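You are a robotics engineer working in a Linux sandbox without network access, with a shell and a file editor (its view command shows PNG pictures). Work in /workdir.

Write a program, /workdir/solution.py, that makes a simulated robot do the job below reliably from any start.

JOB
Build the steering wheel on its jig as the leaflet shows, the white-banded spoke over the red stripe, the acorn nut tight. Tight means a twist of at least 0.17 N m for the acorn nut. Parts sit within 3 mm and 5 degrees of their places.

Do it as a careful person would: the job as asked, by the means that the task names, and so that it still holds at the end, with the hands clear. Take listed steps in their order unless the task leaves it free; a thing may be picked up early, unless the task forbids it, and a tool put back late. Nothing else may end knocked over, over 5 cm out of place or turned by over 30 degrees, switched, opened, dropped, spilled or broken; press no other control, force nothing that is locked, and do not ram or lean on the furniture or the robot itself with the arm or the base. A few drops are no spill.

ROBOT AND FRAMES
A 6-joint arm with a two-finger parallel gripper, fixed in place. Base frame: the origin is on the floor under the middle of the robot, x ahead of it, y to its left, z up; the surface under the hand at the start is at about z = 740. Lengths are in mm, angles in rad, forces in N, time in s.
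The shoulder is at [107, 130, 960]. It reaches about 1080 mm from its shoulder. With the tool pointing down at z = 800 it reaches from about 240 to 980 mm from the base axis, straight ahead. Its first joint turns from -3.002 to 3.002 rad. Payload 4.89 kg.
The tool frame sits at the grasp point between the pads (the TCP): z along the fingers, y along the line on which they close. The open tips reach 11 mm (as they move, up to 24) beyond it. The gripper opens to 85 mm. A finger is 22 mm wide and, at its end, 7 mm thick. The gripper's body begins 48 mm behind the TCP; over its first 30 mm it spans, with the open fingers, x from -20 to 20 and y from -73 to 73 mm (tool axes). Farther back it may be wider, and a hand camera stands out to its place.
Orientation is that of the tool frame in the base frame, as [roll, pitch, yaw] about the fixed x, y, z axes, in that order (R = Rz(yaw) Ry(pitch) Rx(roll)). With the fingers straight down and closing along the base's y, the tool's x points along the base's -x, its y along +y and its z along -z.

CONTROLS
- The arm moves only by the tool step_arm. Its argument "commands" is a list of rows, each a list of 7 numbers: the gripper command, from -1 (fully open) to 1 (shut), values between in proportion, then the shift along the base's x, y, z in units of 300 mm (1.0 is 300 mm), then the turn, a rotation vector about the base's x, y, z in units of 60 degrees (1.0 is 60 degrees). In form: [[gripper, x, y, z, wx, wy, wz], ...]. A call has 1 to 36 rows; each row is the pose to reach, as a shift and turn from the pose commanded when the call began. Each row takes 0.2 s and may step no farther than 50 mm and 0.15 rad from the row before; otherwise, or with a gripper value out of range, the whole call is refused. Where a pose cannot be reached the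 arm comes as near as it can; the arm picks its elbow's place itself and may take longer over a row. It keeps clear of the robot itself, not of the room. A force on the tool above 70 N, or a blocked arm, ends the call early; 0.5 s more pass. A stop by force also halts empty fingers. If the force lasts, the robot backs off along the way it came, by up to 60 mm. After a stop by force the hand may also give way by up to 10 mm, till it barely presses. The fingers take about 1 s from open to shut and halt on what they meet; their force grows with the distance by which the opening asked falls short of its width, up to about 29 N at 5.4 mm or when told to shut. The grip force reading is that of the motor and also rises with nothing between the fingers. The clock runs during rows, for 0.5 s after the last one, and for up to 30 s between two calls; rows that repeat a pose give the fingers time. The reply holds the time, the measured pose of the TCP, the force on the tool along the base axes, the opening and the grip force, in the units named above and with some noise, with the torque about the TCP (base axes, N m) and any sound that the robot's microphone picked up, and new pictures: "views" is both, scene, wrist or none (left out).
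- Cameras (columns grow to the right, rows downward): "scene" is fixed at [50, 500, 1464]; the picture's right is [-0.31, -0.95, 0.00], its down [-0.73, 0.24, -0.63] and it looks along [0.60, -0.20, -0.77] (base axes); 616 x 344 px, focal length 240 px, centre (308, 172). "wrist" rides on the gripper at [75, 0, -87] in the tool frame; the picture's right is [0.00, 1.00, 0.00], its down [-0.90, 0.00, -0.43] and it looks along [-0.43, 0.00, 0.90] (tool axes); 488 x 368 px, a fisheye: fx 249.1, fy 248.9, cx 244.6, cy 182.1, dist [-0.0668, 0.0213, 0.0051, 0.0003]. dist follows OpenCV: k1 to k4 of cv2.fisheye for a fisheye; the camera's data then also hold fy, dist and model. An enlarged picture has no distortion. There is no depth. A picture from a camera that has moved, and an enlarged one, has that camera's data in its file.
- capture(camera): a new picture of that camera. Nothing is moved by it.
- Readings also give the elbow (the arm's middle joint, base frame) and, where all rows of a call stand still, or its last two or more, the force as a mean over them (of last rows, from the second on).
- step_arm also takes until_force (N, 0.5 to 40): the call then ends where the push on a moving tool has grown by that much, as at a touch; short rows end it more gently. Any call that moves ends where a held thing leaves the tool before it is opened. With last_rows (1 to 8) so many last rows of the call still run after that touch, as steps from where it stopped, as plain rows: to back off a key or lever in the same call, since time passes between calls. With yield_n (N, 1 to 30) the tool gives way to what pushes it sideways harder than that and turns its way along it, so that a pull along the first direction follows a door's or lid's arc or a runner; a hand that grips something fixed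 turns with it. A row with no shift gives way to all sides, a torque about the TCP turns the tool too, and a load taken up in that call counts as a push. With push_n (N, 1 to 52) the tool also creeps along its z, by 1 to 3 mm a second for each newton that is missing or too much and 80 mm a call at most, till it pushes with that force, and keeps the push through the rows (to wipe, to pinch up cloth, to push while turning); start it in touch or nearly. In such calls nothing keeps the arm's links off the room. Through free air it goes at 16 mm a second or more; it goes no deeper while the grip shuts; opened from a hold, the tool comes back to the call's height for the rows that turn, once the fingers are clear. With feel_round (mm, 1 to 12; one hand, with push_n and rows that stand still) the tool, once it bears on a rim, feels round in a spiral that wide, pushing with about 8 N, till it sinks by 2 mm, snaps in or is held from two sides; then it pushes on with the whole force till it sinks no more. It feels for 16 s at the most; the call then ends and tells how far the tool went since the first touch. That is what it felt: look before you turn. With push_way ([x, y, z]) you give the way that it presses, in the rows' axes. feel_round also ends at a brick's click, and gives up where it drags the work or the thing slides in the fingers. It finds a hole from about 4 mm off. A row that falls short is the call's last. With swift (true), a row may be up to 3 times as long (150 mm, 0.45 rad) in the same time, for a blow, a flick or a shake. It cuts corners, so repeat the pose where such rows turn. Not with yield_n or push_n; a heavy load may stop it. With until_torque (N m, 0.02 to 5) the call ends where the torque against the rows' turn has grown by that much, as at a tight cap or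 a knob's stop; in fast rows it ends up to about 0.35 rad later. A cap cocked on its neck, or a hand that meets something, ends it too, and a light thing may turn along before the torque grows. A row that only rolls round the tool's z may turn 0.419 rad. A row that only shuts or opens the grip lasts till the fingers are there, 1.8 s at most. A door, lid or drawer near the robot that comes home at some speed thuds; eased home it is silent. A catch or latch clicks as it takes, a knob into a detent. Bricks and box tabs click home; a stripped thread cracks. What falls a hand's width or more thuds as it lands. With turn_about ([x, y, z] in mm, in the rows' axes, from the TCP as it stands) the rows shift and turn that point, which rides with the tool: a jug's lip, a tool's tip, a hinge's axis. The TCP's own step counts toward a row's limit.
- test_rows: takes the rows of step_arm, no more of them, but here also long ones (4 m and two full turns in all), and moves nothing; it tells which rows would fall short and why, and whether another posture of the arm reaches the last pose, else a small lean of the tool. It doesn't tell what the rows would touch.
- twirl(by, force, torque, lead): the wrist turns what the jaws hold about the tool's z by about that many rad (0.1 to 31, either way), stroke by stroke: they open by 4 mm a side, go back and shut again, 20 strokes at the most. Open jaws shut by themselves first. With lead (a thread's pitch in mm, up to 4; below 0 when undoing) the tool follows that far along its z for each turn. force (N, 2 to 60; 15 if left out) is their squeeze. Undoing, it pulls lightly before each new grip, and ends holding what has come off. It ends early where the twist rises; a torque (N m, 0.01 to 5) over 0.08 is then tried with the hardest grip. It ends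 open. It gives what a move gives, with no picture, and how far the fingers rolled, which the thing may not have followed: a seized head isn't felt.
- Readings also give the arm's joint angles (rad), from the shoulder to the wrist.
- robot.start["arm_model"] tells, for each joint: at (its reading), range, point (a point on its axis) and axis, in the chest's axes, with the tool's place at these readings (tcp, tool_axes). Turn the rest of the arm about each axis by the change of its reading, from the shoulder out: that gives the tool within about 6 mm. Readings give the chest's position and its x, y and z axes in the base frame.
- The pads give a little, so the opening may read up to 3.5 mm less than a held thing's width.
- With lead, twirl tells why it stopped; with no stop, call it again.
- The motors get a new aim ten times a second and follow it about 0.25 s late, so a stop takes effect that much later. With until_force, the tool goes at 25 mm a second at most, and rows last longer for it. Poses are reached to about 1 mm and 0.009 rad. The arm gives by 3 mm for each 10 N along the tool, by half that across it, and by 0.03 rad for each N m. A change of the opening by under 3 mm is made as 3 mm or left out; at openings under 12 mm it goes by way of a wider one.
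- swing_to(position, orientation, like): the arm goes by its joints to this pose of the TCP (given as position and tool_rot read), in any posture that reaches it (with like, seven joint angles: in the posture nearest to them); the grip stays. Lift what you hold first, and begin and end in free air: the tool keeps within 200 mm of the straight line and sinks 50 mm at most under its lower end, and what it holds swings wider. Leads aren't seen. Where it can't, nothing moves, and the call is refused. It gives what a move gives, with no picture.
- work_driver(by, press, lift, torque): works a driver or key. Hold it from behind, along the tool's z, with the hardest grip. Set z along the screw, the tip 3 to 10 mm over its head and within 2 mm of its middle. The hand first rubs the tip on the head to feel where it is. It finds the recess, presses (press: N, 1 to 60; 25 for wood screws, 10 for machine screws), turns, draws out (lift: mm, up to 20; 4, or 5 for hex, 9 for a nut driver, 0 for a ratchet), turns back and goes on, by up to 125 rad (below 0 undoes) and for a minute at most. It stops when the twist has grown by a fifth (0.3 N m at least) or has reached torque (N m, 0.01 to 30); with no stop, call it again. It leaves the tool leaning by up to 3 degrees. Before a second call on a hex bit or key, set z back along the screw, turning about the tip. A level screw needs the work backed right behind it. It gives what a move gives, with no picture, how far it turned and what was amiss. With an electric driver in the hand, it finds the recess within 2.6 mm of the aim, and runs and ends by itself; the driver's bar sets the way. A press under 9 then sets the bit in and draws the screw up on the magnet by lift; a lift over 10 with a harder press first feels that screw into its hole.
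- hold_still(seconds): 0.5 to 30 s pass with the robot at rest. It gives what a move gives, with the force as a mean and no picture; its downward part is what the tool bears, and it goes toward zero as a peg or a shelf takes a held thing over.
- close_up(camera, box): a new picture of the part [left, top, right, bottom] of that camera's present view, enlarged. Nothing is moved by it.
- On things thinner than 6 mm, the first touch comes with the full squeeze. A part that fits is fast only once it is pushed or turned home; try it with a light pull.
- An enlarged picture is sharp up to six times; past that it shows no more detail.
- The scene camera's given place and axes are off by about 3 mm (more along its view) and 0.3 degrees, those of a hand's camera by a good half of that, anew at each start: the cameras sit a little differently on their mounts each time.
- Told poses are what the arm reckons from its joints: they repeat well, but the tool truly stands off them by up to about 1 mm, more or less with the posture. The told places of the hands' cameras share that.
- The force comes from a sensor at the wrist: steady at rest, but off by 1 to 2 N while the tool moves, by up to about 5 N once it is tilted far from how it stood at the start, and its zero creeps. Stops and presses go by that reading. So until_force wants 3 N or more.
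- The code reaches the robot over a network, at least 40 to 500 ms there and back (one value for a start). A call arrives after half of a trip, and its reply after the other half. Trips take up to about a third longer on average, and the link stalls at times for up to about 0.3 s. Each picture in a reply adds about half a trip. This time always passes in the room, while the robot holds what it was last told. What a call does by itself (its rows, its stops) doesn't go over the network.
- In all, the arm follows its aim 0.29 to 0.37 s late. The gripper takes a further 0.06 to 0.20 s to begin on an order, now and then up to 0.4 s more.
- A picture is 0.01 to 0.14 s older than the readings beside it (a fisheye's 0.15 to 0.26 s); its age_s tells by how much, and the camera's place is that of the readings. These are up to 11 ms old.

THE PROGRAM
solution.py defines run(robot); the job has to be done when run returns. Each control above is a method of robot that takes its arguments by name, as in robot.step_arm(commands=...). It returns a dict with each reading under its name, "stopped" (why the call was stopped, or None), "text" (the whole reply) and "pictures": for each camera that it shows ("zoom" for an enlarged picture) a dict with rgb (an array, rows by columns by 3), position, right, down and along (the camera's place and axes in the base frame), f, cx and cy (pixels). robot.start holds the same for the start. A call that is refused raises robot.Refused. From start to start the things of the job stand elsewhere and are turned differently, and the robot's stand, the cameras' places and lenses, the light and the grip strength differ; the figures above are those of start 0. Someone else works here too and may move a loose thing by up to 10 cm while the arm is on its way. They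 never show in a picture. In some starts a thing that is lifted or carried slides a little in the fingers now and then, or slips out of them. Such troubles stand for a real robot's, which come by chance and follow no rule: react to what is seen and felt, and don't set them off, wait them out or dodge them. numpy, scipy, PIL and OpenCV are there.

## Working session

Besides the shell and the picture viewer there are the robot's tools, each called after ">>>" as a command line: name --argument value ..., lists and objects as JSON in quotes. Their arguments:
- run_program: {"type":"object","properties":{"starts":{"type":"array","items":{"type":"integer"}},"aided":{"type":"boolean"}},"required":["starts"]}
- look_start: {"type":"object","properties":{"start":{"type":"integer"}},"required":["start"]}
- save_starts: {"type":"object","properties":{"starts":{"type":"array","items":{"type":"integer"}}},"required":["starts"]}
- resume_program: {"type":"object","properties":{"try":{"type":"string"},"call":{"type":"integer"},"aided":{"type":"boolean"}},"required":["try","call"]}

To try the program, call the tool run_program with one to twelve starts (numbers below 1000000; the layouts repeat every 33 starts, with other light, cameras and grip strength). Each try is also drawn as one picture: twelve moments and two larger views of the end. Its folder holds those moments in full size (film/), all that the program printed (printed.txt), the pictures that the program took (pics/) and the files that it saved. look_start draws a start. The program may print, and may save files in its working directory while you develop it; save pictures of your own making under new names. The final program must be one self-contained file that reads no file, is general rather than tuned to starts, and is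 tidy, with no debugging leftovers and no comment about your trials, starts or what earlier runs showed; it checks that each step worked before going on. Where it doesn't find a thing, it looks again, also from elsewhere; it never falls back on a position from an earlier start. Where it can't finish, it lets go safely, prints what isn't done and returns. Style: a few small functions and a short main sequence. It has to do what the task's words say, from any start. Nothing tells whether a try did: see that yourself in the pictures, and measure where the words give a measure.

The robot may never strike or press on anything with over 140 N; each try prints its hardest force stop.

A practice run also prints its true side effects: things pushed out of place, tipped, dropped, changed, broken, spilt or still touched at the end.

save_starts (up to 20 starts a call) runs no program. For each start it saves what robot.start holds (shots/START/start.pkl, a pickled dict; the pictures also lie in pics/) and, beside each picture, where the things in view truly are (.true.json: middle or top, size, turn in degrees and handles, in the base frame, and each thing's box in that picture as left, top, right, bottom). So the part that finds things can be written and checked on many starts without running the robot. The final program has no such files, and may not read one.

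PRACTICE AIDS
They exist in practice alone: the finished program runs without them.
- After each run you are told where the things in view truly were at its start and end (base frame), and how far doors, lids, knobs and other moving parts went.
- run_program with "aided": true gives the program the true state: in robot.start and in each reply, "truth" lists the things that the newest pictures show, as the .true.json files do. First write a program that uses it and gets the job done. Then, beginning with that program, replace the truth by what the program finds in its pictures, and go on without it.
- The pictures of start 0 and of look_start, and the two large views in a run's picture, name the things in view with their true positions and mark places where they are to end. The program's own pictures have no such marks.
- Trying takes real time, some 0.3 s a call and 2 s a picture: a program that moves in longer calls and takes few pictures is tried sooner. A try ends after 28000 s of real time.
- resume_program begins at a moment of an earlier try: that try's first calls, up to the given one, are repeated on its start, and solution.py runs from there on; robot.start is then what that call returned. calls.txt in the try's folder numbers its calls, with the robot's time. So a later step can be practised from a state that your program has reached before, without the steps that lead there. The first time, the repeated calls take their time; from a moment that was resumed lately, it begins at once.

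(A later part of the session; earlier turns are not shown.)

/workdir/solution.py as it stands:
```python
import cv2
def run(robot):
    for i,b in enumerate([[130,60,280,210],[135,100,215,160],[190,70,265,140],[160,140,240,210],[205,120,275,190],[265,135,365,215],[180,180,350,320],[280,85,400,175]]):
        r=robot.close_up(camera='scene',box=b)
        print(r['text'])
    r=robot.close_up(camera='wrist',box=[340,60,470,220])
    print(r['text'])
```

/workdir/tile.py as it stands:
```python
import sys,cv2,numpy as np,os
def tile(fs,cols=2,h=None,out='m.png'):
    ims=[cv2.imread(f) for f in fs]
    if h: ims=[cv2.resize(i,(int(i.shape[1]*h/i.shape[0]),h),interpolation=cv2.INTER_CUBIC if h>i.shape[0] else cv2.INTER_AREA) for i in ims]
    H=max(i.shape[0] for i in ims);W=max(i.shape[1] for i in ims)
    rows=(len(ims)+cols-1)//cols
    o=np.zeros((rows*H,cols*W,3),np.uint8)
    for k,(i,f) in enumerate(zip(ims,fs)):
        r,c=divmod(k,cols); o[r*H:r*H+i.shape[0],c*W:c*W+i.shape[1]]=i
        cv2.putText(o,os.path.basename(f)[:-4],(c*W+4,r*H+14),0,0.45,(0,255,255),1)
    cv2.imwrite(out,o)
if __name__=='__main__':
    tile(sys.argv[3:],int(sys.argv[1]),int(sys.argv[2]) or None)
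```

View /workdir/m.png

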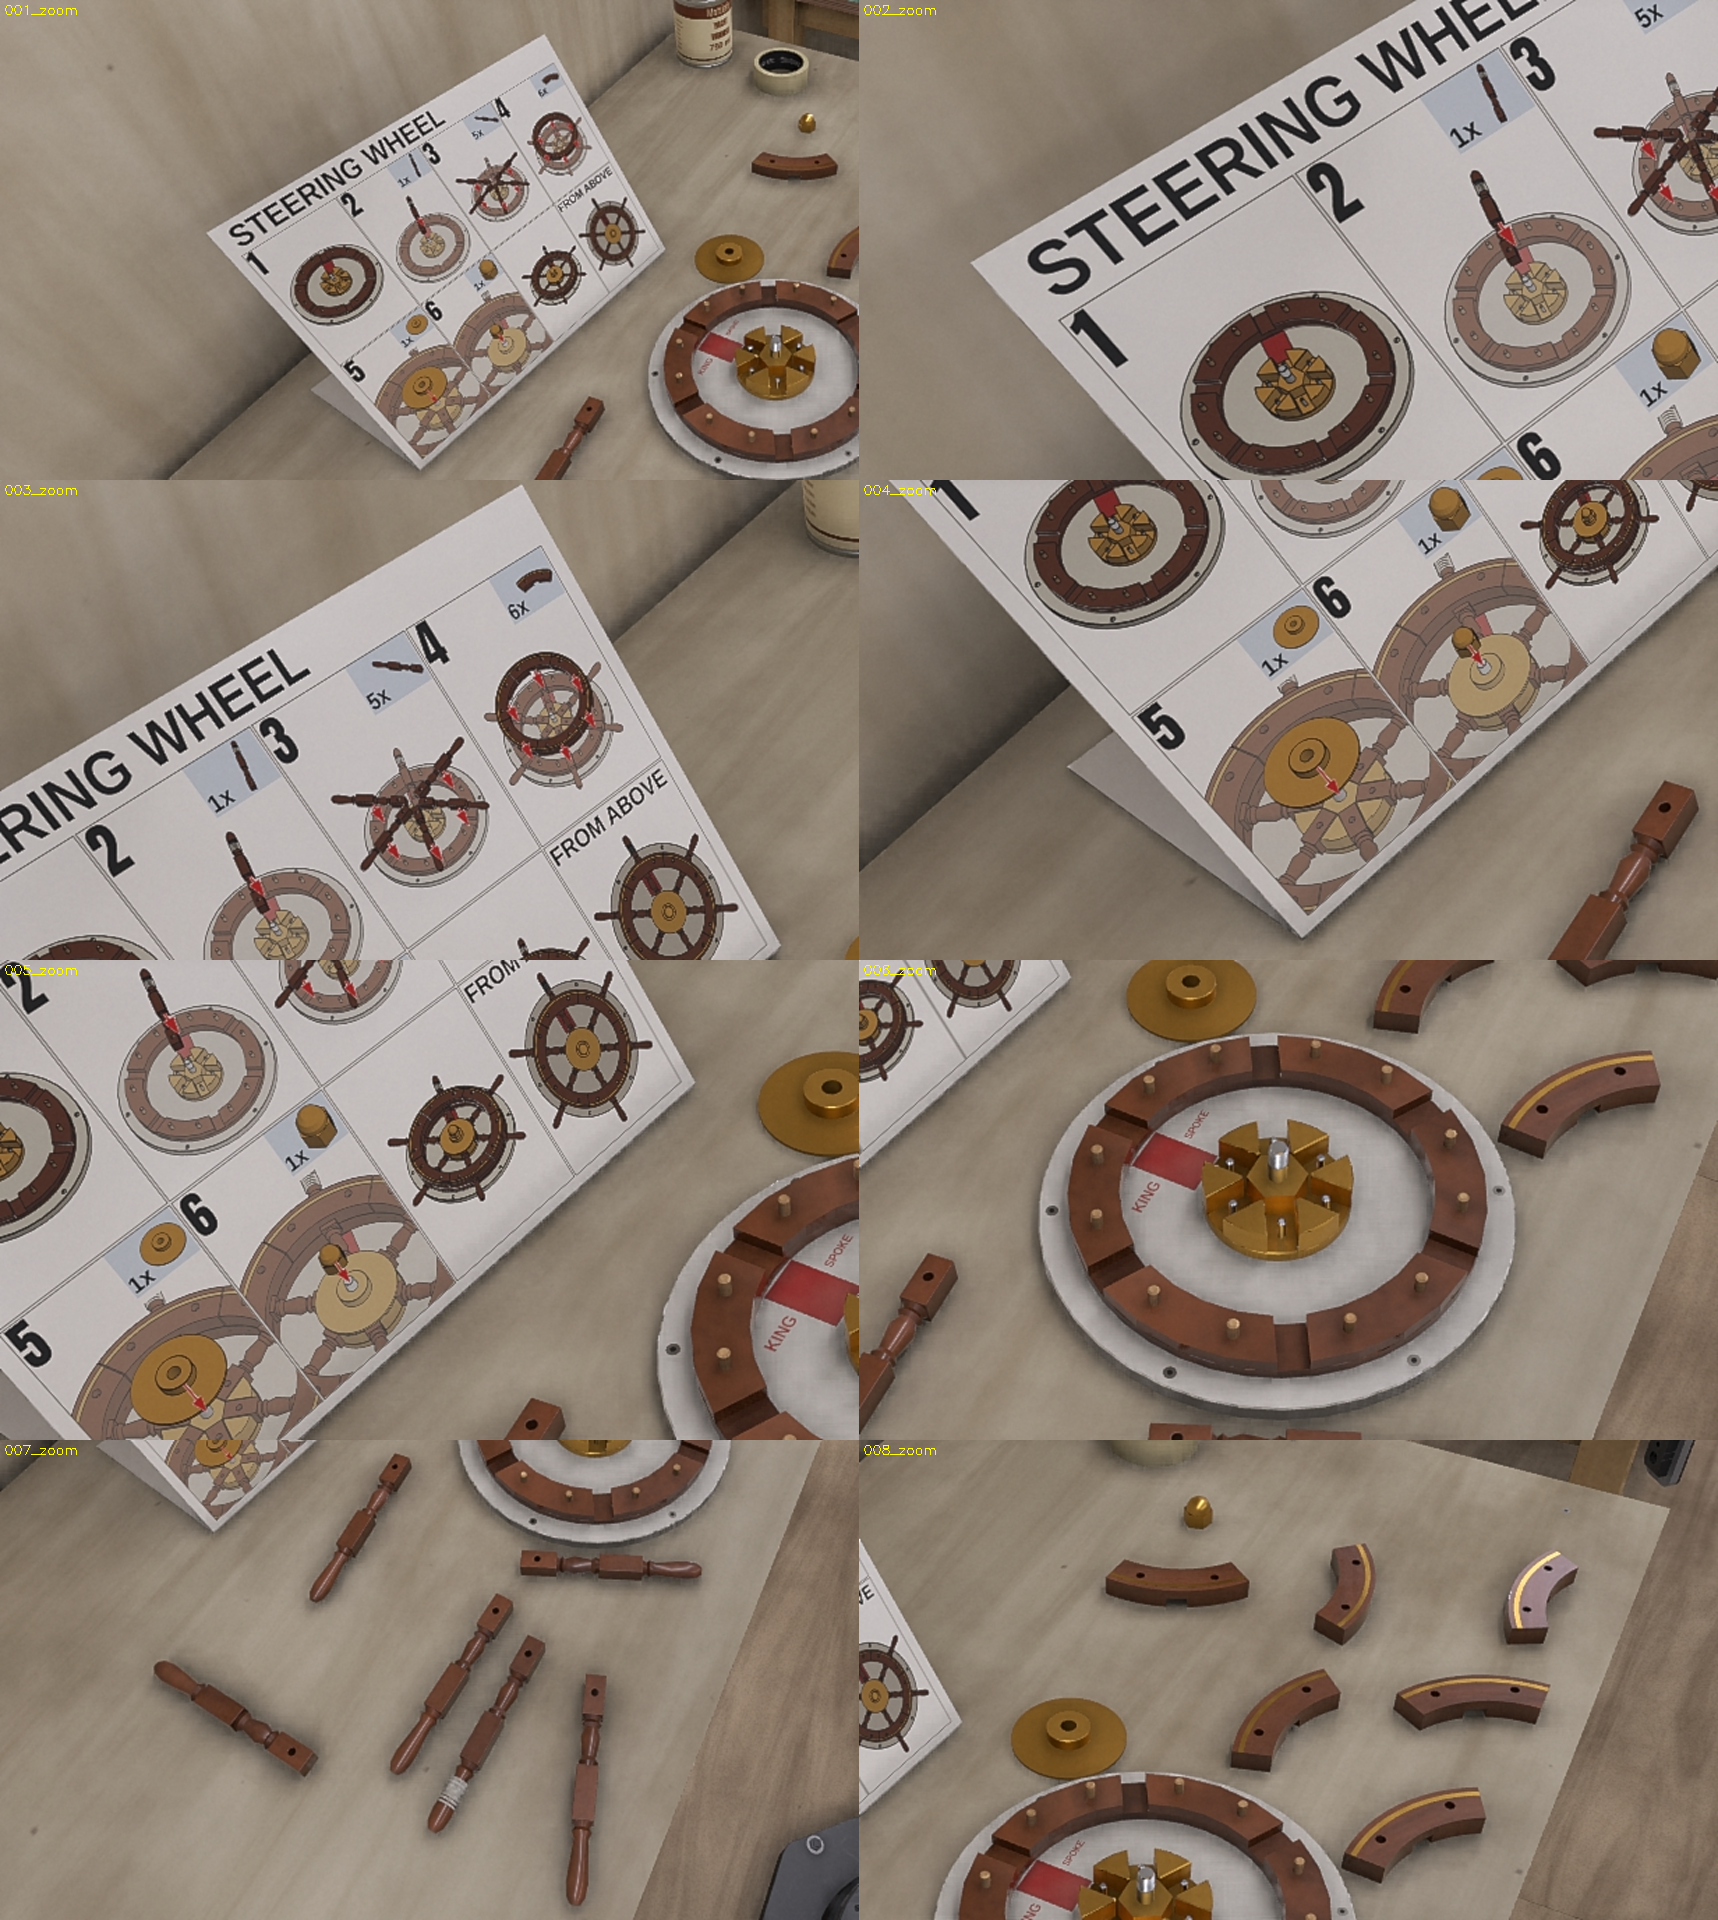

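```bash
cd /workdir; cat > lay.py <<'E'
import json,numpy as np,pickle,glob
for s in range(20):
    T={}
    for c in ('scene','wrist'):
        for t in json.load(open(f'shots/{s}/pics/000_{c}.true.json'))['things']:
            T[tuple(t['centre'])]=t
    T=list(T.values())
    d=pickle.load(open(f'shots/{s}/start.pkl','rb'))
    r=[np.hypot(*t['centre'][:2]) for t in T]
    print(s,len(T),'r %.0f..%.0f'%(min(r),max(r)),'z',sorted(set(t['foot_top_z'][0] for t in T)),set((t['name'],)+tuple(t['size']) for t in T) if s<3 else len(set((t['name'],)+tuple(t['size']) for t in T)),set(t['tilt'] for t in T),d['chest position'],d['joint angles'], d['pictures']['wrist']['f'],d['pictures']['wrist']['rgb'].shape)
    print('   ',[(t['name'][:4],int(np.hypot(*t['centre'][:2]))) for t in T if np.hypot(*t['centre'][:2])>900 or np.hypot(*t['centre'][:2])<350])
E
python3 lay.py; python3 -c "
import cv2,numpy as np,pickle
from scipy.spatial.transform import Rotation as R
ims=[]
for s in range(20):
    d=pickle.load(open(f'shots/{s}/start.pkl','rb'))
    p=d['pictures']['wrist']
    Rt=R.from_euler('xyz',d['tool_rot']).as_matrix()
    print(s,(Rt.T@(p['position']-d['position'])).round(1),(Rt.T@p['along']).round(3),(Rt.T@p['right']).round(3),p['f'],p['cx'],p['cy'],p['dist'])
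    im=p['rgb'][:,:,::-1].copy()
    cv2.putText(im,str(s),(5,20),0,0.7,(0,255,255),2)
    ims.append(im)
cv2.imwrite('m.png',np.vstack([np.hstack(ims[i:i+4]) for i in range(0,16,4)]))
"
```

```text
0 14 r 485..1042 z [740.0] {('wheel spoke', 175.0, 18.0, 18.0), ('hub plate', 94.0, 94.0, 15.0), ('rim felloe', 44.0, 129.0, 18.0), ('king spoke', 175.0, 18.0, 18.0), ('acorn nut', 24.0, 28.0, 26.0)} {0} [-0.1, -0.0, 960.1] [-0.347, -0.007, 0.0, 1.763, 1.756, 1.571, -0.347] 249.1 (368, 488, 3)
    [('rim ', 952), ('acor', 1041)]
1 14 r 499..1072 z [740.0] {('wheel spoke', 175.0, 18.0, 18.0), ('hub plate', 94.0, 94.0, 15.0), ('rim felloe', 44.0, 129.0, 18.0), ('king spoke', 175.0, 18.0, 18.0), ('acorn nut', 24.0, 28.0, 26.0)} {0} [0.1, -0.1, 960.1] [0.253, 0.024, 0.0, 1.628, 1.656, 1.573, 0.253] 249.1 (368, 488, 3)
    [('rim ', 1072), ('rim ', 944), ('hub ', 986)]
2 14 r 484..895 z [740.0] {('wheel spoke', 175.0, 18.0, 18.0), ('hub plate', 94.0, 94.0, 15.0), ('rim felloe', 44.0, 129.0, 18.0), ('king spoke', 175.0, 18.0, 18.0), ('acorn nut', 24.0, 28.0, 26.0)} {0} [0.1, -0.1, 959.9] [0.888, 0.25, 0.0, 1.545, 1.792, 1.571, 0.888] 249.1 (368, 488, 3)
    []
3 14 r 467..910 z [740.0] 5 {0} [0.1, -0.0, 960.0] [0.424, -0.11, 0.0, 1.876, 1.765, 1.571, 0.424] 249.1 (368, 488, 3)
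    [('acor', 909)]
4 14 r 409..1017 z [740.0] 5 {0} [0.1, 0.1, 959.8] [-0.738, -0.084, 0.0, 1.892, 1.808, 1.573, -0.738] 249.1 (368, 488, 3)
    [('rim ', 1000), ('rim ', 1017), ('acor', 929)]
5 15 r 417..962 z [740.0] 6 {0} [-0.1, -0.0, 959.8] [0.297, 0.127, 0.0, 1.576, 1.703, 1.571, 0.295] 249.1 (368, 488, 3)
    [('rim ', 962), ('leaf', 935)]
6 14 r 417..1055 z [740.0] 5 {0} [0.0, 0.0, 960.2] [-0.49, -0.01, 0.0, 1.717, 1.709, 1.573, -0.489] 249.1 (368, 488, 3)
    [('rim ', 1054), ('rim ', 943), ('acor', 969)]
7 13 r 416..997 z [740.0] 4 {0} [-0.1, 0.1, 959.9] [0.56, 0.248, 0.0, 1.641, 1.888, 1.571, 0.562] 249.1 (368, 488, 3)
    [('rim ', 920), ('rim ', 997)]
8 14 r 366..1016 z [740.0] 5 {0} [-0.0, 0.1, 960.0] [0.529, -0.185, 0.0, 1.976, 1.791, 1.571, 0.529] 249.1 (368, 488, 3)
    [('rim ', 958), ('rim ', 1016), ('acor', 993)]
9 14 r 385..927 z [740.0] 5 {0} [0.0, -0.1, 960.1] [0.01, -0.209, 0.0, 1.841, 1.63, 1.573, 0.009] 249.1 (368, 488, 3)
    [('rim ', 913), ('rim ', 927)]
10 14 r 420..975 z [740.0] 5 {0} [-0.0, -0.1, 960.0] [-0.14, -0.012, 0.0, 1.728, 1.714, 1.573, -0.14] 249.1 (368, 488, 3)
    [('rim ', 975), ('rim ', 924)]
11 14 r 462..924 z [740.0] 5 {0} [-0.0, 0.0, 960.0] [0.527, -0.246, 0.0, 1.925, 1.679, 1.571, 0.527] 249.1 (368, 488, 3)
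    [('rim ', 923)]
12 14 r 555..1080 z [740.0] 5 {0} [0.1, -0.1, 960.0] [0.033, 0.04, 0.0, 1.817, 1.857, 1.569, 0.033] 249.1 (368, 488, 3)
    [('king', 934), ('whee', 900), ('rim ', 904), ('rim ', 935), ('rim ', 1079), ('hub ', 940), ('acor', 962)]
13 14 r 491..1087 z [740.0] 5 {0} [-0.1, -0.1, 960.1] [0.822, -0.072, 0.0, 1.908, 1.838, 1.573, 0.82] 249.1 (368, 488, 3)
    [('rim ', 909), ('hub ', 1087), ('acor', 935)]
14 14 r 500..1084 z [740.0] 5 {0} [-0.0, 0.1, 960.0] [0.911, -0.101, 0.0, 1.916, 1.815, 1.571, 0.909] 249.1 (368, 488, 3)
    [('whee', 902), ('rim ', 910), ('rim ', 919), ('rim ', 990), ('acor', 1084)]
15 14 r 485..1040 z [740.0] 5 {0} [-0.0, -0.1, 960.0] [-0.265, 0.021, 0.0, 1.859, 1.88, 1.571, -0.265] 249.1 (368, 488, 3)
    [('rim ', 1040)]
16 13 r 445..1011 z [740.0] 4 {0} [-0.2, 0.1, 960.0] [-0.443, 0.134, 0.0, 1.703, 1.836, 1.571, -0.443] 249.1 (368, 488, 3)
    [('rim ', 1011)]
17 14 r 352..1008 z [740.0] 5 {0} [0.1, 0.1, 960.1] [0.539, -0.201, 0.0, 1.946, 1.742, 1.574, 0.536] 249.1 (368, 488, 3)
    [('rim ', 1007), ('acor', 941)]
18 14 r 504..1084 z [740.0] 5 {0} [0.0, -0.2, 960.0] [0.155, 0.033, 0.0, 1.85, 1.883, 1.571, 0.155] 249.1 (368, 488, 3)
    [('rim ', 1083), ('rim ', 1013), ('hub ', 911), ('acor', 900)]
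19 14 r 554..1035 z [740.0] 5 {0} [-0.0, -0.1, 960.1] [1.159, 0.01, 0.0, 1.843, 1.855, 1.571, 1.159] 249.1 (368, 488, 3)
    [('whee', 900), ('rim ', 1034), ('rim ', 1021), ('hub ', 958), ('acor', 938)]
0 [ 74.3  -0.6 -86.9] [-0.431 -0.001  0.903] [-0.002  1.    -0.   ] 249.1 244.6 182.1 [-0.0668  0.0213  0.0051  0.0003]
1 [ 74.5  -0.6 -87.1] [-0.431  0.001  0.902] [-0.     1.    -0.002] 249.1 244.6 182.1 [-0.0668  0.0213  0.0051  0.0003]
2 [ 74.2  -0.  -87. ] [-0.432 -0.002  0.902] [-0.001  1.     0.001] 249.1 244.6 182.1 [-0.0668  0.0213  0.0051  0.0003]
3 [ 75.5   0.5 -87.1] [-0.43   0.     0.903] [0.001 1.    0.   ] 249.1 244.6 182.1 [-0.0668  0.0213  0.0051  0.0003]
4 [ 75.7  -0.2 -87.2] [-0.429  0.001  0.903] [ 0.002  1.    -0.   ] 249.1 244.6 182.1 [-0.0668  0.0213  0.0051  0.0003]
5 [ 74.6   1.  -86.8] [-0.43  -0.001  0.903] [-0.  1.  0.] 249.1 244.6 182.1 [-0.0668  0.0213  0.0051  0.0003]
6 [ 75.9   0.2 -87. ] [-0.429 -0.001  0.904] [-0.002  1.     0.001] 249.1 244.6 182.1 [-0.0668  0.0213  0.0051  0.0003]
7 [ 74.5   0.  -87. ] [-0.432 -0.001  0.902] [0.    1.    0.001] 249.1 244.6 182.1 [-0.0668  0.0213  0.0051  0.0003]
8 [ 75.7   0.1 -87.1] [-0.431  0.001  0.902] [ 0.     1.    -0.001] 249.1 244.6 182.1 [-0.0668  0.0213  0.0051  0.0003]
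9 [ 75.8   0.1 -86.9] [-0.43   0.     0.903] [-0.     1.    -0.001] 249.1 244.6 182.1 [-0.0668  0.0213  0.0051  0.0003]
10 [ 75.2  -1.1 -86.8] [-0.431  0.001  0.902] [ 0.001  1.    -0.   ] 249.1 244.6 182.1 [-0.0668  0.0213  0.0051  0.0003]
11 [ 74.2   0.7 -86.7] [-0.43   0.     0.903] [-0.  1. -0.] 249.1 244.6 182.1 [-0.0668  0.0213  0.0051  0.0003]
12 [ 74.2   0.3 -87.1] [-0.43  -0.     0.903] [0.001 1.    0.001] 249.1 244.6 182.1 [-0.0668  0.0213  0.0051  0.0003]
13 [ 75.2  -0.7 -87.1] [-0.43  -0.001  0.903] [0.001 1.    0.002] 249.1 244.6 182.1 [-0.0668  0.0213  0.0051  0.0003]
14 [ 74.6  -1.1 -86.7] [-0.432 -0.002  0.902] [0.    1.    0.002] 249.1 244.6 182.1 [-0.0668  0.0213  0.0051  0.0003]
15 [ 75.8   0.  -87. ] [-0.431 -0.001  0.902] [0.    1.    0.001] 249.1 244.6 182.1 [-0.0668  0.0213  0.0051  0.0003]
16 [ 74.7  -0.7 -87.3] [-0.431  0.001  0.902] [-0.     1.    -0.002] 249.1 244.6 182.1 [-0.0668  0.0213  0.0051  0.0003]
17 [ 76.    0.1 -86.8] [-0.429  0.     0.903] [ 0.001  1.    -0.   ] 249.1 244.6 182.1 [-0.0668  0.0213  0.0051  0.0003]
18 [ 74.5  -0.6 -87.3] [-0.428 -0.001  0.904] [-0.001  1.     0.001] 249.1 244.6 182.1 [-0.0668  0.0213  0.0051  0.0003]
19 [ 74.2   0.2 -87. ] [-0.429 -0.     0.903] [-0.001  1.    -0.   ] 249.1 244.6 182.1 [-0.0668  0.0213  0.0051  0.0003]
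```

View /workdir/m.png

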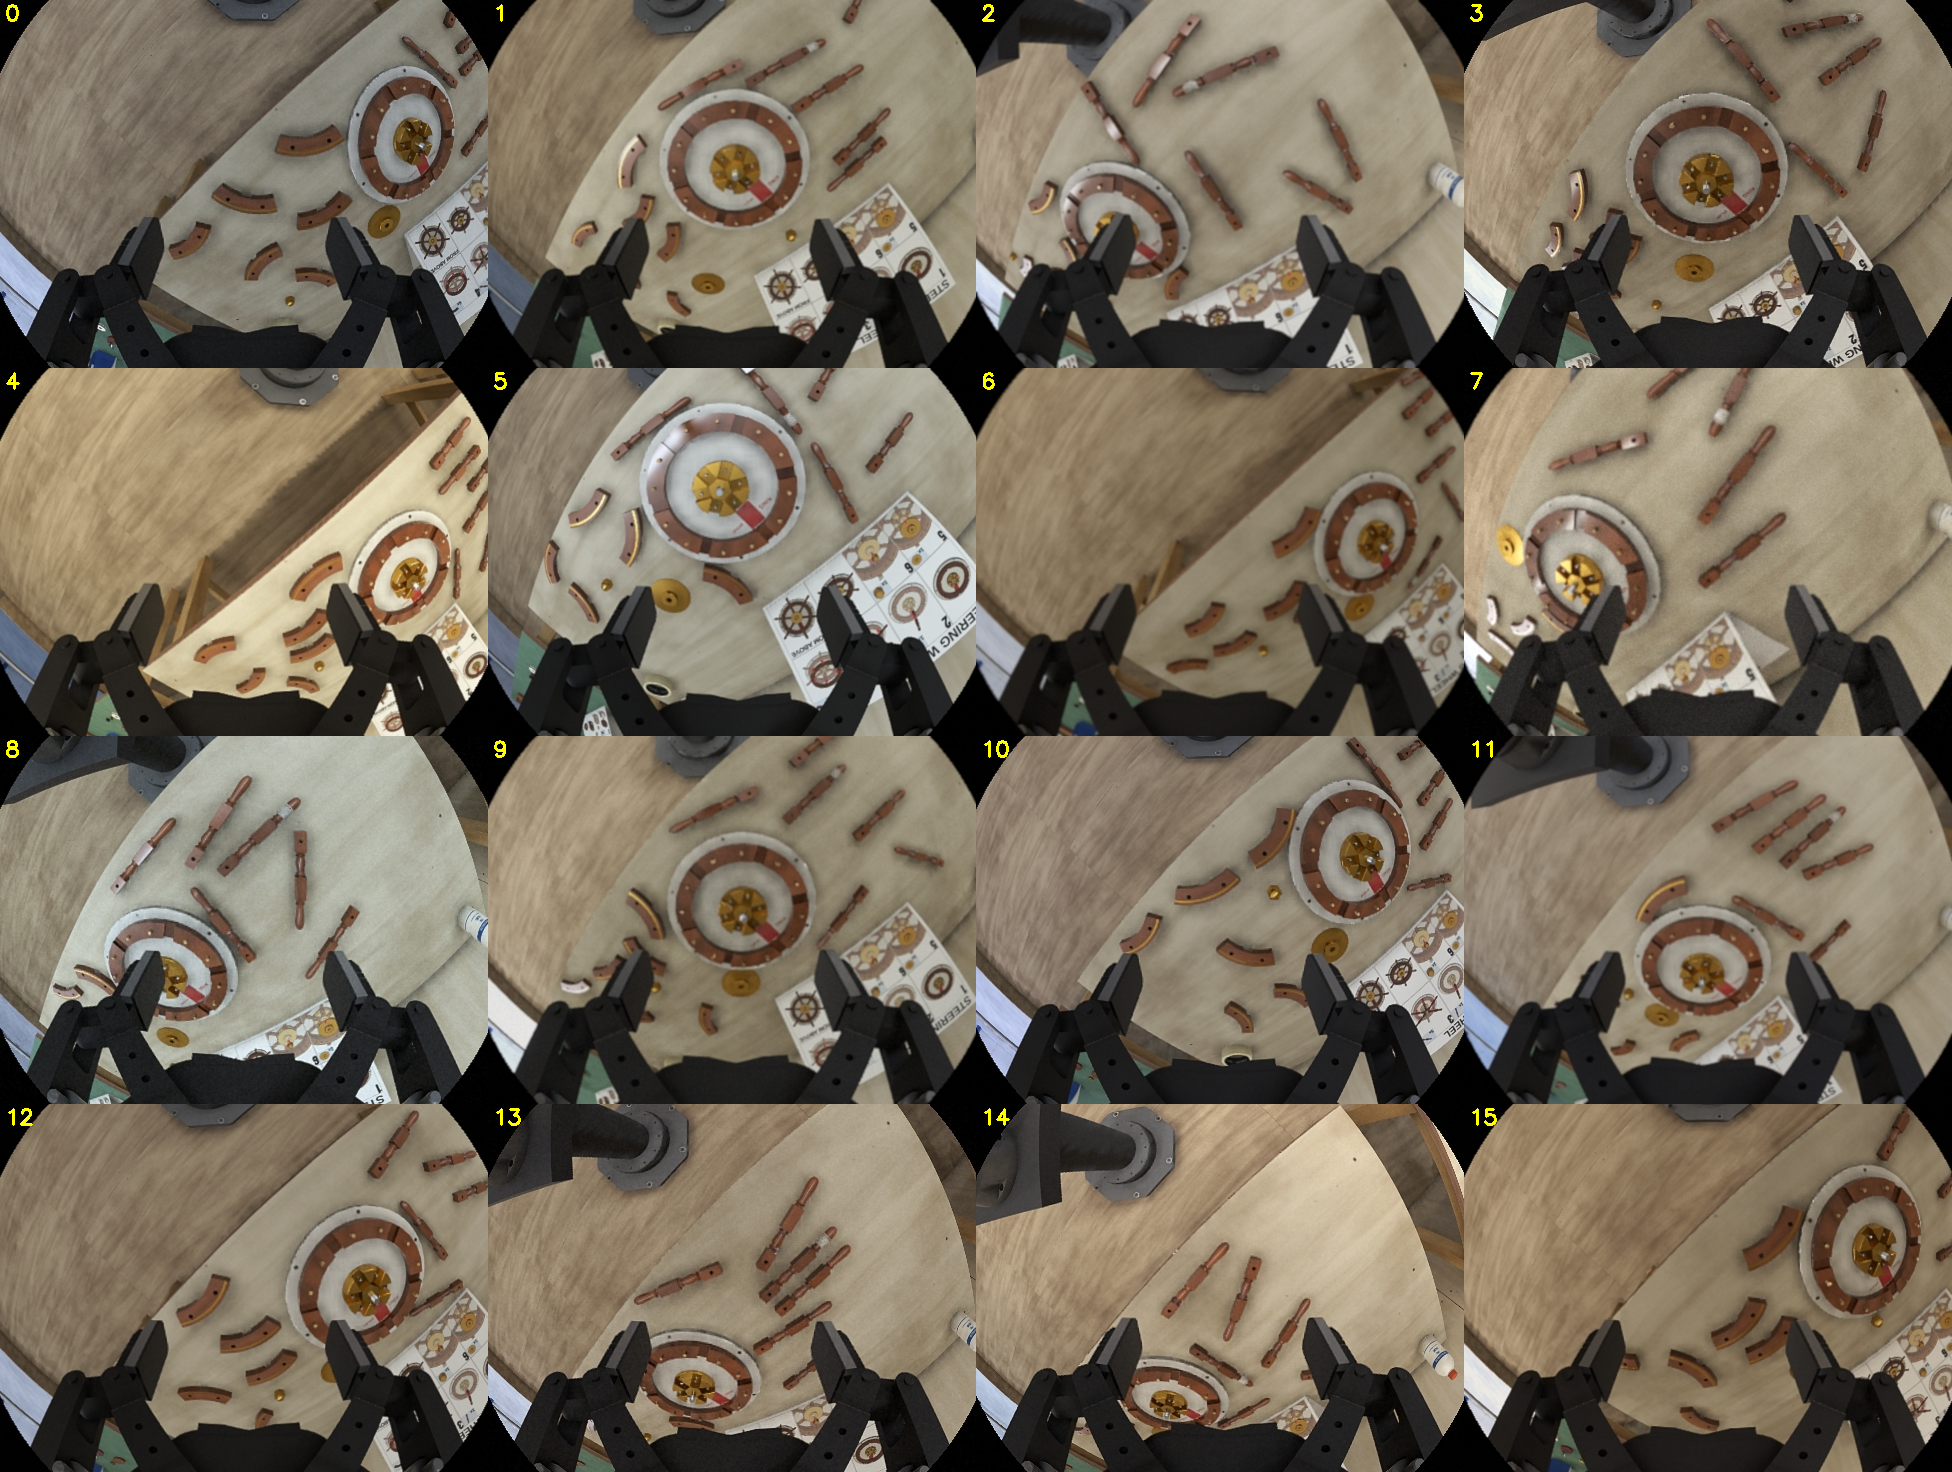

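```bash
cd /workdir; cat > devlib.py <<'E'
import numpy as np, cv2, pickle, time
from scipy.spatial.transform import Rotation as Rot

def tool_down(yaw):
    c,s=np.cos(yaw),np.sin(yaw)
    return np.array([[c,s,0],[s,-c,0],[0,0,-1.]])

class Arm:
    def __init__(s,robot):
        s.r=robot; s.last=robot.start; s.grip=-1.0; s.log=[]
    @property
    def p(s): return np.array(s.last['position'],float)
    @property
    def R(s): return Rot.from_euler('xyz',s.last['tool_rot']).as_matrix()
    def show(s,tag=''):
        l=s.last
        print(tag,'t',l['time'],l['position'],l['tool_rot'],'F',l['contact_force'],'T',l['wrist_torque'],'w',l['gripper_width'],l['finger_force'],'q',l['joint angles'],l['stopped'],l.get('sound'))
    def go(s,p=None,R=None,grip=None,step=40,turn=0.14,hold=0,rv=None,**kw):
        if grip is not None: s.grip=grip
        d=np.zeros(3) if p is None else np.array(p,float)-s.p
        if rv is None: rv=np.zeros(3) if R is None else Rot.from_matrix(R@s.R.T).as_rotvec()
        n=int(max(1,np.ceil(np.linalg.norm(d)/step),np.ceil(np.linalg.norm(rv)/turn)))
        rows=[[s.grip,*(d*k/n/300),*(rv*k/n/np.radians(60))] for k in range(1,n+1)]
        rows+=[rows[-1]]*hold
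        s.last=s.r.step_arm(commands=[[float(v) for v in r] for r in rows],**kw)
        return s.last
    def down(s,p,yaw,**kw):
        q=s.last['joint angles']; y0=np.arctan2(s.R[1,0],s.R[0,0])
        def q1(p):
            x,y=p[0]-60,p[1]; return np.arctan2(y,x)-np.arcsin(127/np.hypot(x,y))
        q6=(q1(p)-(yaw-np.pi)+np.pi)%(2*np.pi)-np.pi
        dy=-(q6-q[6])+(q1(p)-q[0])
        if abs(dy)>2.5:
            s.go((s.p+p)/2,rv=np.array([0,0,dy/2]),**kw)
        return s.go(p,tool_down(yaw),**kw)
    def zoom(s,box,cam='wrist',tag=None):
        r=s.r.close_up(camera=cam,box=[int(b) for b in box]); p=r['pictures']['zoom']
        s.log.append(dict(pic=p,p=s.p,R=s.R,tag=tag,truth=r.get('truth'))); return p
    def shot(s,cam='wrist',tag=None):
        r=s.r.capture(camera=cam); p=r['pictures'][cam]
        s.log.append(dict(pic=p,p=s.p,R=s.R,tag=tag,truth=r.get('truth'))); return p
    def save(s): pickle.dump(s.log,open('log.pkl','wb'))

def project(pic,P):
    d=np.asarray(P,float)-pic['position']
    x,y,z=d@pic['right'],d@pic['down'],d@pic['along']
    if pic.get('model')=='fisheye':
        r=np.hypot(x,y)+1e-9; t=np.arctan2(r,z); k=pic['dist']
        s=t*(1+k[0]*t**2+k[1]*t**4+k[2]*t**6+k[3]*t**8)/r
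        return np.stack([pic['cx']+pic['f']*x*s,pic['cy']+pic['fy']*y*s],-1)
    return np.stack([pic['cx']+pic['f']*x/z,pic['cy']+pic['f']*y/z],-1)
def ray(pic,uv):
    uv=np.asarray(uv,float)
    x=(uv[...,0]-pic['cx'])/pic['f'];y=(uv[...,1]-pic['cy'])/pic.get('fy',pic['f'])
    z=np.ones_like(x)
    if pic.get('model')=='fisheye':
        td=np.hypot(x,y)+1e-9;t=td.copy();k=pic['dist']
        for _ in range(10): t=td/(1+k[0]*t**2+k[1]*t**4+k[2]*t**6+k[3]*t**8)
        x,y,z=x/td*np.sin(t),y/td*np.sin(t),np.cos(t)
    return x[...,None]*pic['right']+y[...,None]*pic['down']+z[...,None]*pic['along']
def onplane(pic,uv,z):
    d=ray(pic,uv); return pic['position']+d*((z-pic['position'][2])/d[...,2])[...,None]
def ortho(pic,c,yaw,z,w,h,res):
    u=(np.arange(int(w/res))*res-w/2);v=-(np.arange(int(h/res))*res-h/2)
    U,V=np.meshgrid(u,v);cs,sn=np.cos(yaw),np.sin(yaw)
    P=np.stack([c[0]+cs*U-sn*V,c[1]+sn*U+cs*V,np.full_like(U,z)],-1)
    m=project(pic,P).astype(np.float32)
    return cv2.remap(pic['rgb'],m[...,0],m[...,1],cv2.INTER_CUBIC)
def box_for(pic,P,half):
    u=project(pic,P); return [max(0,u[0]-half),max(0,u[1]-half),min(488,u[0]+half),min(368,u[1]+half)]
E
python3 -c "
from devlib import *
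d=pickle.load(open('shots/0/start.pkl','rb'))
p=d['pictures']['scene']
print(onplane(p,[313.5,177],745),onplane(p,[295,168],745))
"
cat > main_look.py <<'E'
def run(robot):
    a=Arm(robot)
    J=np.array([605,305.,760])
    T={t['name']+str(i):t for i,t in enumerate(robot.start['truth'])}
    for yaw in (np.pi,np.pi/2,-np.pi/2):
        x=np.array([np.cos(yaw),np.sin(yaw),0])
        a.down(J-x*30+[0,0,150],yaw,hold=2); a.show()
        w=a.shot(tag='jig')
        a.zoom([84,22,404,342],tag='jigwide')
        a.zoom(box_for(w,J,60),tag='hub')
        a.zoom(box_for(w,J+x*110,60),tag='rim')
    for c,yaw in (((297,492,749),135),((601,76,749),13),((787,292,748),180),((1038,86,753),180)):
        c=np.array(c,float)
        a.go(a.p*[1,1,0]+[0,0,950])
        for yaw in (np.radians(yaw),np.radians(yaw+90)):
            x=np.array([np.cos(yaw),np.sin(yaw),0])
            p=c-x*30+[0,0,110]
            if c[0]>1000: p=np.array([940,80,860.]); yaw=0.3 if yaw<4 else 0.8
            a.down(p+[0,0,80],yaw); a.down(p,yaw,hold=2); a.show()
            w=a.shot(tag='part')
            a.zoom(box_for(w,c,120 if c[0]<700 else 70 if c[0]<1000 else 35),tag='part')
            a.go(p+[0,0,80])
    a.down(np.array([560,0,1000.]),np.pi)
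    for g in (-0.5,0,0.3,0.5,0.7,1):
        a.go(grip=g,hold=3); a.show(str(g)); a.shot(tag='grip')
    print(a.last['text'])
    a.save()
E
cat devlib.py main_look.py > solution.py
```

```text
[578.85917072 303.42566146 745.        ] [643.94979529 357.6183001  745.        ]
```

>>> run_program --starts '[0]' --aided true

```text
start 0: the program ran to its end; ended at 87 s after 75 calls; force stops 0; side effects: none; picture: runs/003_start0/film.png
truly, at the start (base frame, mm): king spoke middle [297.0, 492.0, 749.0], turned 135.0 degrees; wheel spoke middle [348.0, 511.0, 749.0], turned 133.0 degrees; wheel spoke middle [411.0, 340.0, 749.0], turned -111.0 degrees; wheel spoke middle [381.0, 699.0, 749.0], turned 43.0 degrees; wheel spoke middle [533.0, 563.0, 749.0], turned 140.0 degrees; wheel spoke middle [231.0, 427.0, 749.0], turned 155.0 degrees; rim felloe middle [601.0, 76.0, 749.0], turned 13.0 degrees; rim felloe middle [822.0, -156.0, 749.0], turned 44.0 degrees; rim felloe middle [717.0, -36.0, 749.0], turned -14.0 degrees; rim felloe middle [942.0, 142.0, 749.0], turned 159.0 degrees; rim felloe middle [745.0, 122.0, 749.0], turned 32.0 degrees; rim felloe middle [882.0, 1.0, 749.0], turned -123.0 degrees; hub plate middle [787.0, 292.0, 748.0], turned 15.0 degrees; acorn nut middle [1038.0, 86.0, 753.0], turned -149.0 degrees
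truly, at the end (base frame, mm): king spoke middle [297.0, 492.0, 749.0], turned 135.0 degrees; wheel spoke middle [348.0, 511.0, 749.0], turned 133.0 degrees; wheel spoke middle [411.0, 340.0, 749.0], turned -111.0 degrees; wheel spoke middle [381.0, 699.0, 749.0], turned 43.0 degrees; wheel spoke middle [533.0, 563.0, 749.0], turned 140.0 degrees; wheel spoke middle [231.0, 427.0, 749.0], turned 155.0 degrees; rim felloe middle [601.0, 76.0, 749.0], turned 13.0 degrees; rim felloe middle [822.0, -156.0, 749.0], turned 44.0 degrees; rim felloe middle [717.0, -36.0, 749.0], turned -14.0 degrees; rim felloe middle [942.0, 142.0, 749.0], turned 159.0 degrees; rim felloe middle [745.0, 122.0, 749.0], turned 32.0 degrees; rim felloe middle [882.0, 1.0, 749.0], turned -123.0 degrees; hub plate middle [787.0, 292.0, 748.0], turned 15.0 degrees; acorn nut middle [1038.0, 86.0, 753.0], turned -149.0 degrees
, 2.276, 1.567, 0.082] None None
 t 36.8 [571.4, 69.6, 859.0] [-3.141, -0.003, 0.227] F [0.5, 0.4, -0.2] T [-0.05, 0.07, 0.01] w 85.2 0.0 q [-0.127, 0.269, 0.0, 2.059, 2.33, 1.569, 2.787] None None
 t 42.7 [608.0, 46.7, 859.6] [3.138, 0.002, 1.796] F [-0.1, 0.4, 0.3] T [-0.08, -0.01, -0.03] w 85.2 0.1 q [-0.161, 0.333, 0.0, 1.963, 2.3, 1.571, 1.185] None None
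 t 48.8 [817.7, 291.3, 858.3] [3.138, -0.002, -3.14] F [-0.2, 0.1, 0.4] T [-0.01, -0.02, -0.01] w 85.2 0.1 q [0.201, 0.888, 0.0, 1.014, 1.901, 1.567, 0.199] None None
 t 54.5 [787.6, 322.1, 858.3] [-3.136, 0.003, -1.573] F [0.2, 0.3, -0.3] T [-0.05, 0.03, -0.02] w 85.2 0.1 q [0.246, 0.843, 0.0, 1.1, 1.948, 1.569, -1.321] None None
 t 65.8 [940.6, 79.8, 859.5] [3.141, 0.0, 0.302] F [-0.3, 0.5, 0.4] T [-0.07, -0.04, -0.02] w 85.2 0.1 q [-0.061, 1.127, 0.0, 0.548, 1.676, 1.571, 2.777] None None
 t 70.1 [939.6, 80.3, 860.7] [-3.141, 0.0, 0.801] F [0.2, -0.2, 0.4] T [0.02, 0.03, -0.02] w 85.2 0.0 q [-0.061, 1.122, 0.0, 0.555, 1.679, 1.571, 2.279] None None
-0.5 t 77.2 [559.3, 0.6, 1000.6] [-3.138, 0.007, 3.137] F [0.4, 0.1, -0.4] T [-0.03, 0.07, -0.02] w 64.4 0.0 q [-0.271, 0.033, 0.0, 1.909, 1.951, 1.573, -0.264] None None
0 t 79.1 [559.3, 0.6, 1000.6] [-3.138, 0.007, 3.137] F [0.1, 0.6, -0.1] T [-0.09, 0.03, -0.03] w 42.3 0.0 q [-0.271, 0.033, 0.0, 1.909, 1.951, 1.573, -0.264] None None
0.3 t 80.8 [559.3, 0.6, 1000.6] [-3.138, 0.007, 3.137] F [-0.3, 0.6, -0.1] T [-0.09, -0.03, -0.02] w 30.4 0.0 q [-0.271, 0.033, 0.0, 1.909, 1.951, 1.573, -0.264] None None
0.5 t 82.7 [559.3, 0.6, 1000.6] [-3.138, 0.007, 3.137] F [0.0, 0.4, 0.0] T [-0.08, 0.01, -0.03] w 21.2 0.0 q [-0.271, 0.033, 0.0, 1.909, 1.951, 1.573, -0.264] None None
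0.7 t 84.6 [559.3, 0.6, 1000.6] [-3.138, 0.007, 3.137] F [-0.3, 0.7, -0.1] T [-0.12, -0.03, -0.02] w 13.3 0.0 q [-0.271, 0.033, 0.0, 1.909, 1.951, 1.573, -0.264] None None
1 t 86.5 [559.3, 0.6, 1000.6] [-3.138, 0.007, 3.137] F [0.0, 0.7, 0.0] T [-0.1, 0.01, -0.02] w 0.0 22.4 q [-0.271, 0.033, 0.0, 1.909, 1.951, 1.573, -0.264] None None
time: 86.5
position: [559.3, 0.6, 1000.6]
tool_rot: [-3.138, 0.007, 3.137]
contact_force: [0.0, 0.7, 0.0]
mean force: [0.01, 0.61, -0.18]
wrist_torque: [-0.1, 0.01, -0.02]
gripper_width: 0.0
finger_force: 22.4
joint angles: [-0.271, 0.033, 0.0, 1.909, 1.951, 1.573, -0.264]
elbow: [76.1, 3.1, 1384.9]
joints allow a turn about the tool's z of: [3.316, -2.793]
chest position: [-0.1, -0.0, 960.1]
chest axes: [[1.0, 0.0, 0.0], [0.0, 1.0, 0.0], [0.0, 0.0, 1.0]]
```

```bash
cd /workdir; ls runs/003_start0 runs/003_start0/pics | grep -v json | tr '\n' ' '; head -20 runs/003_start0/calls.txt | cut -c1-200; python3 tile.py 4 0 $(ls runs/003_start0/pics/*.png | sed -n 3,14p)
```

```text
runs/003_start0: calls.txt film film.png log.pkl pics printed.txt solution.py  runs/003_start0/pics: 000_scene.png 000_wrist.png 002_wrist.png 003_zoom.png 004_zoom.png 005_zoom.png 008_wrist.png 009_zoom.png 010_zoom.png 011_zoom.png 015_wrist.png 016_zoom.png 017_zoom.png 018_zoom.png 023_wrist.png 024_zoom.png 029_wrist.png 030_zoom.png 038_wrist.png 039_zoom.png 044_wrist.png 045_zoom.png 051_wrist.png 052_zoom.png 057_wrist.png 058_zoom.png 066_wrist.png 067_zoom.png 071_wrist.png 072_zoom.png 078_wrist.png 080_wrist.png 082_wrist.png 085_wrist.png 087_wrist.png 089_wrist.png 1 3.0 s step_arm
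2 3.1 s capture
3 3.1 s close_up
4 3.2 s close_up
5 3.3 s close_up
6 6.8 s step_arm
7 6.8 s capture
8 6.9 s close_up
9 7.0 s close_up
10 7.0 s close_up
11 10.5 s step_arm
12 14.0 s step_arm
13 14.0 s capture
14 14.1 s close_up
15 14.2 s close_up
16 14.3 s close_up
17 15.1 s step_arm
18 19.2 s step_arm
19 20.6 s step_arm
20 20.7 s capture
```

View /workdir/m.png

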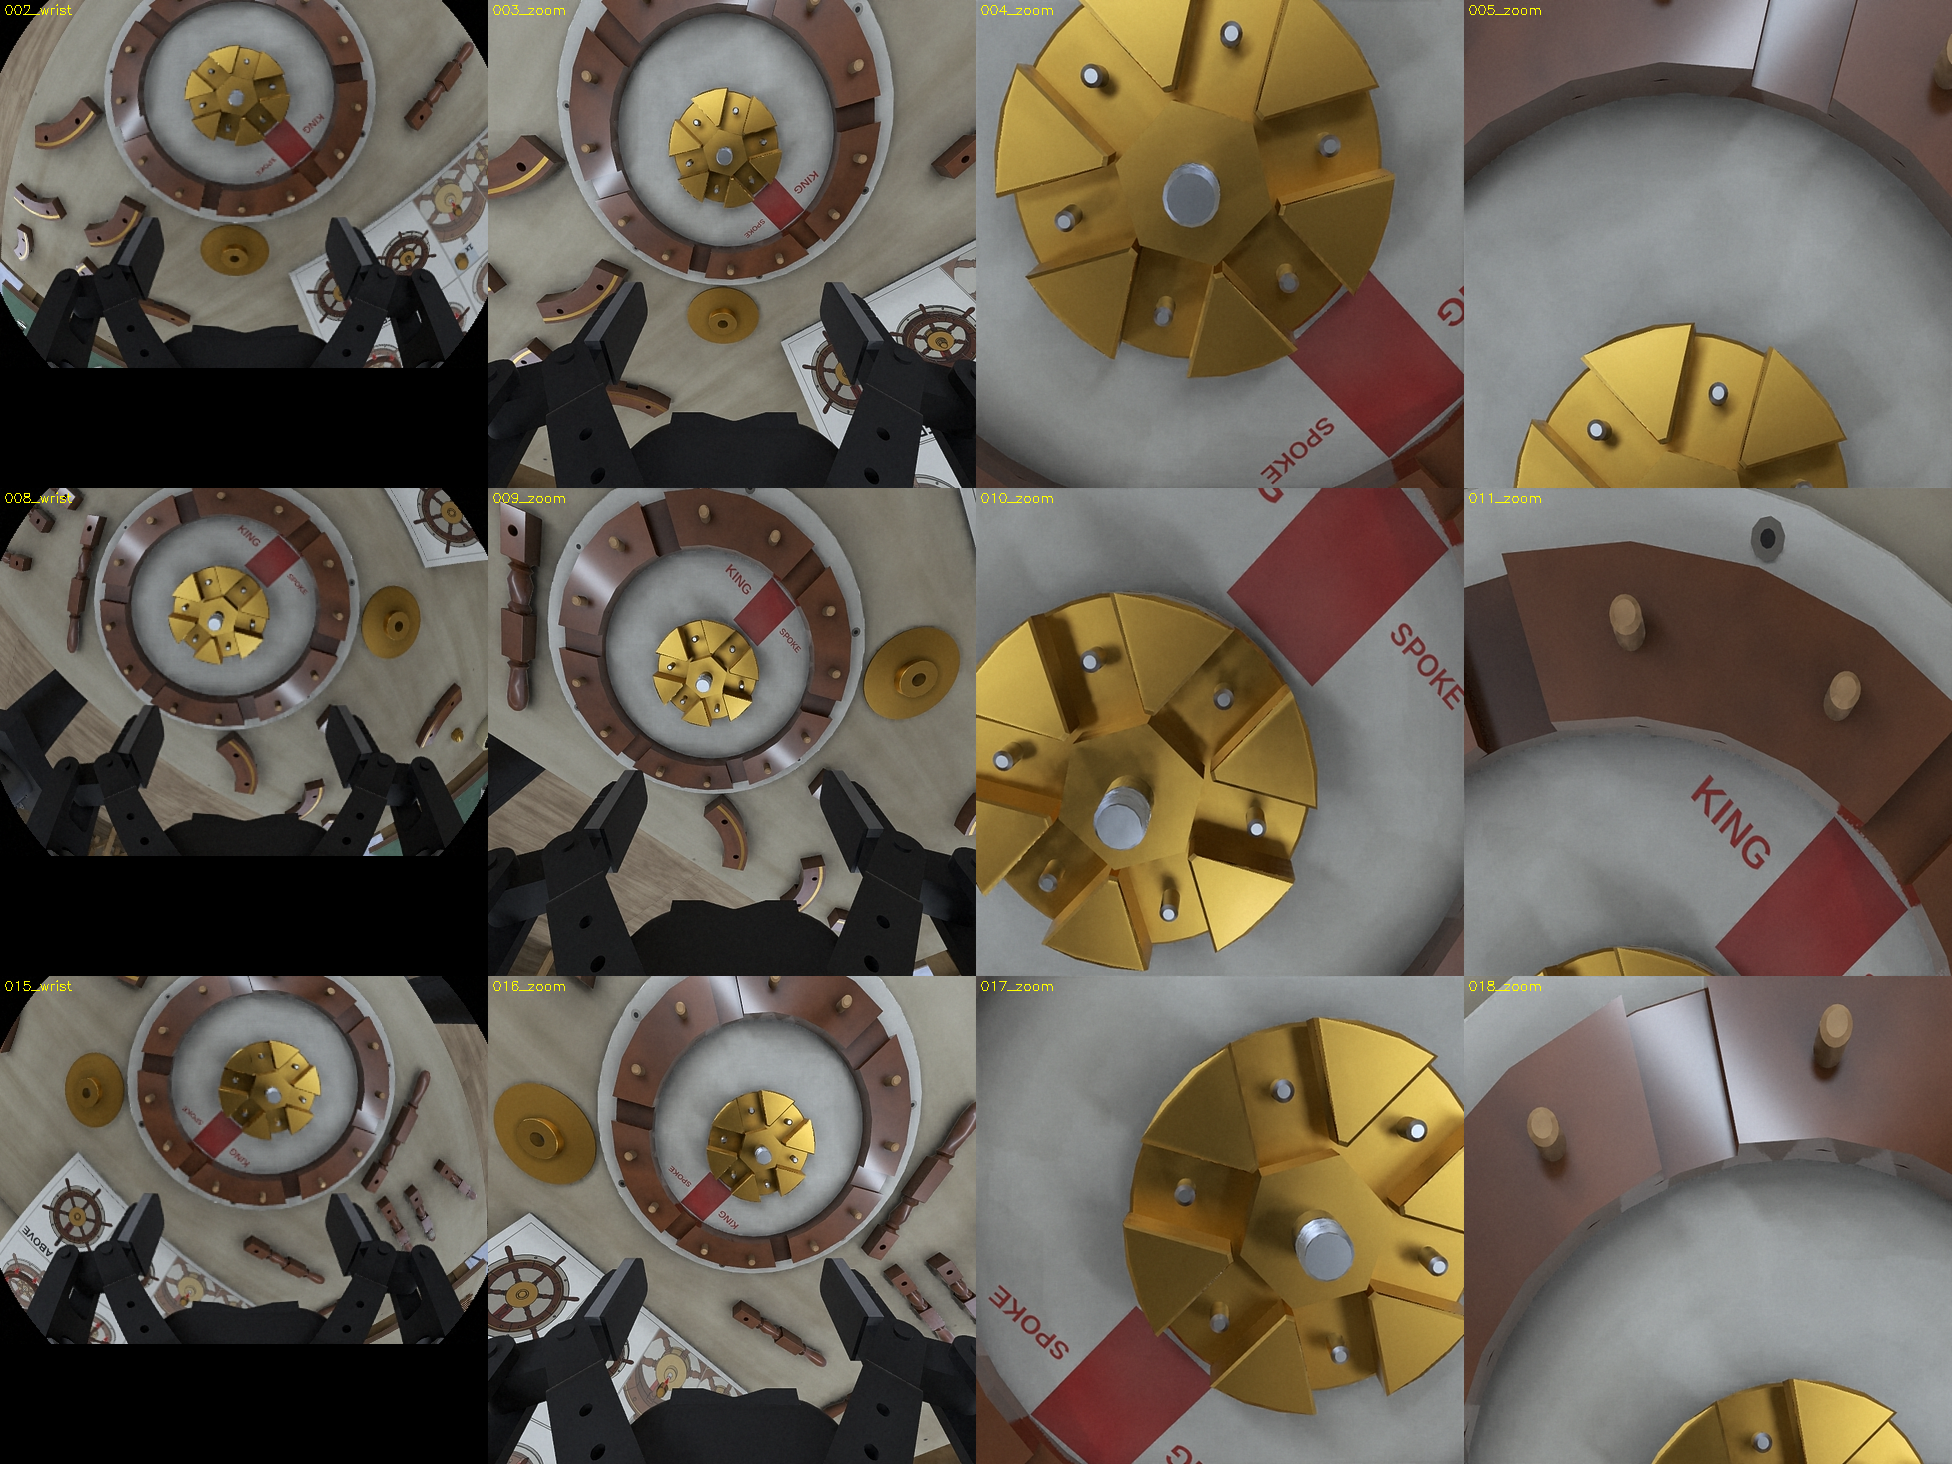

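```bash
cd /workdir; python3 tile.py 4 0 $(ls runs/003_start0/pics/*.png | sed -n 15,30p | grep zoom) runs/003_start0/pics/0{80,82,85,89}_wrist.png
```

```text
(no output)
```

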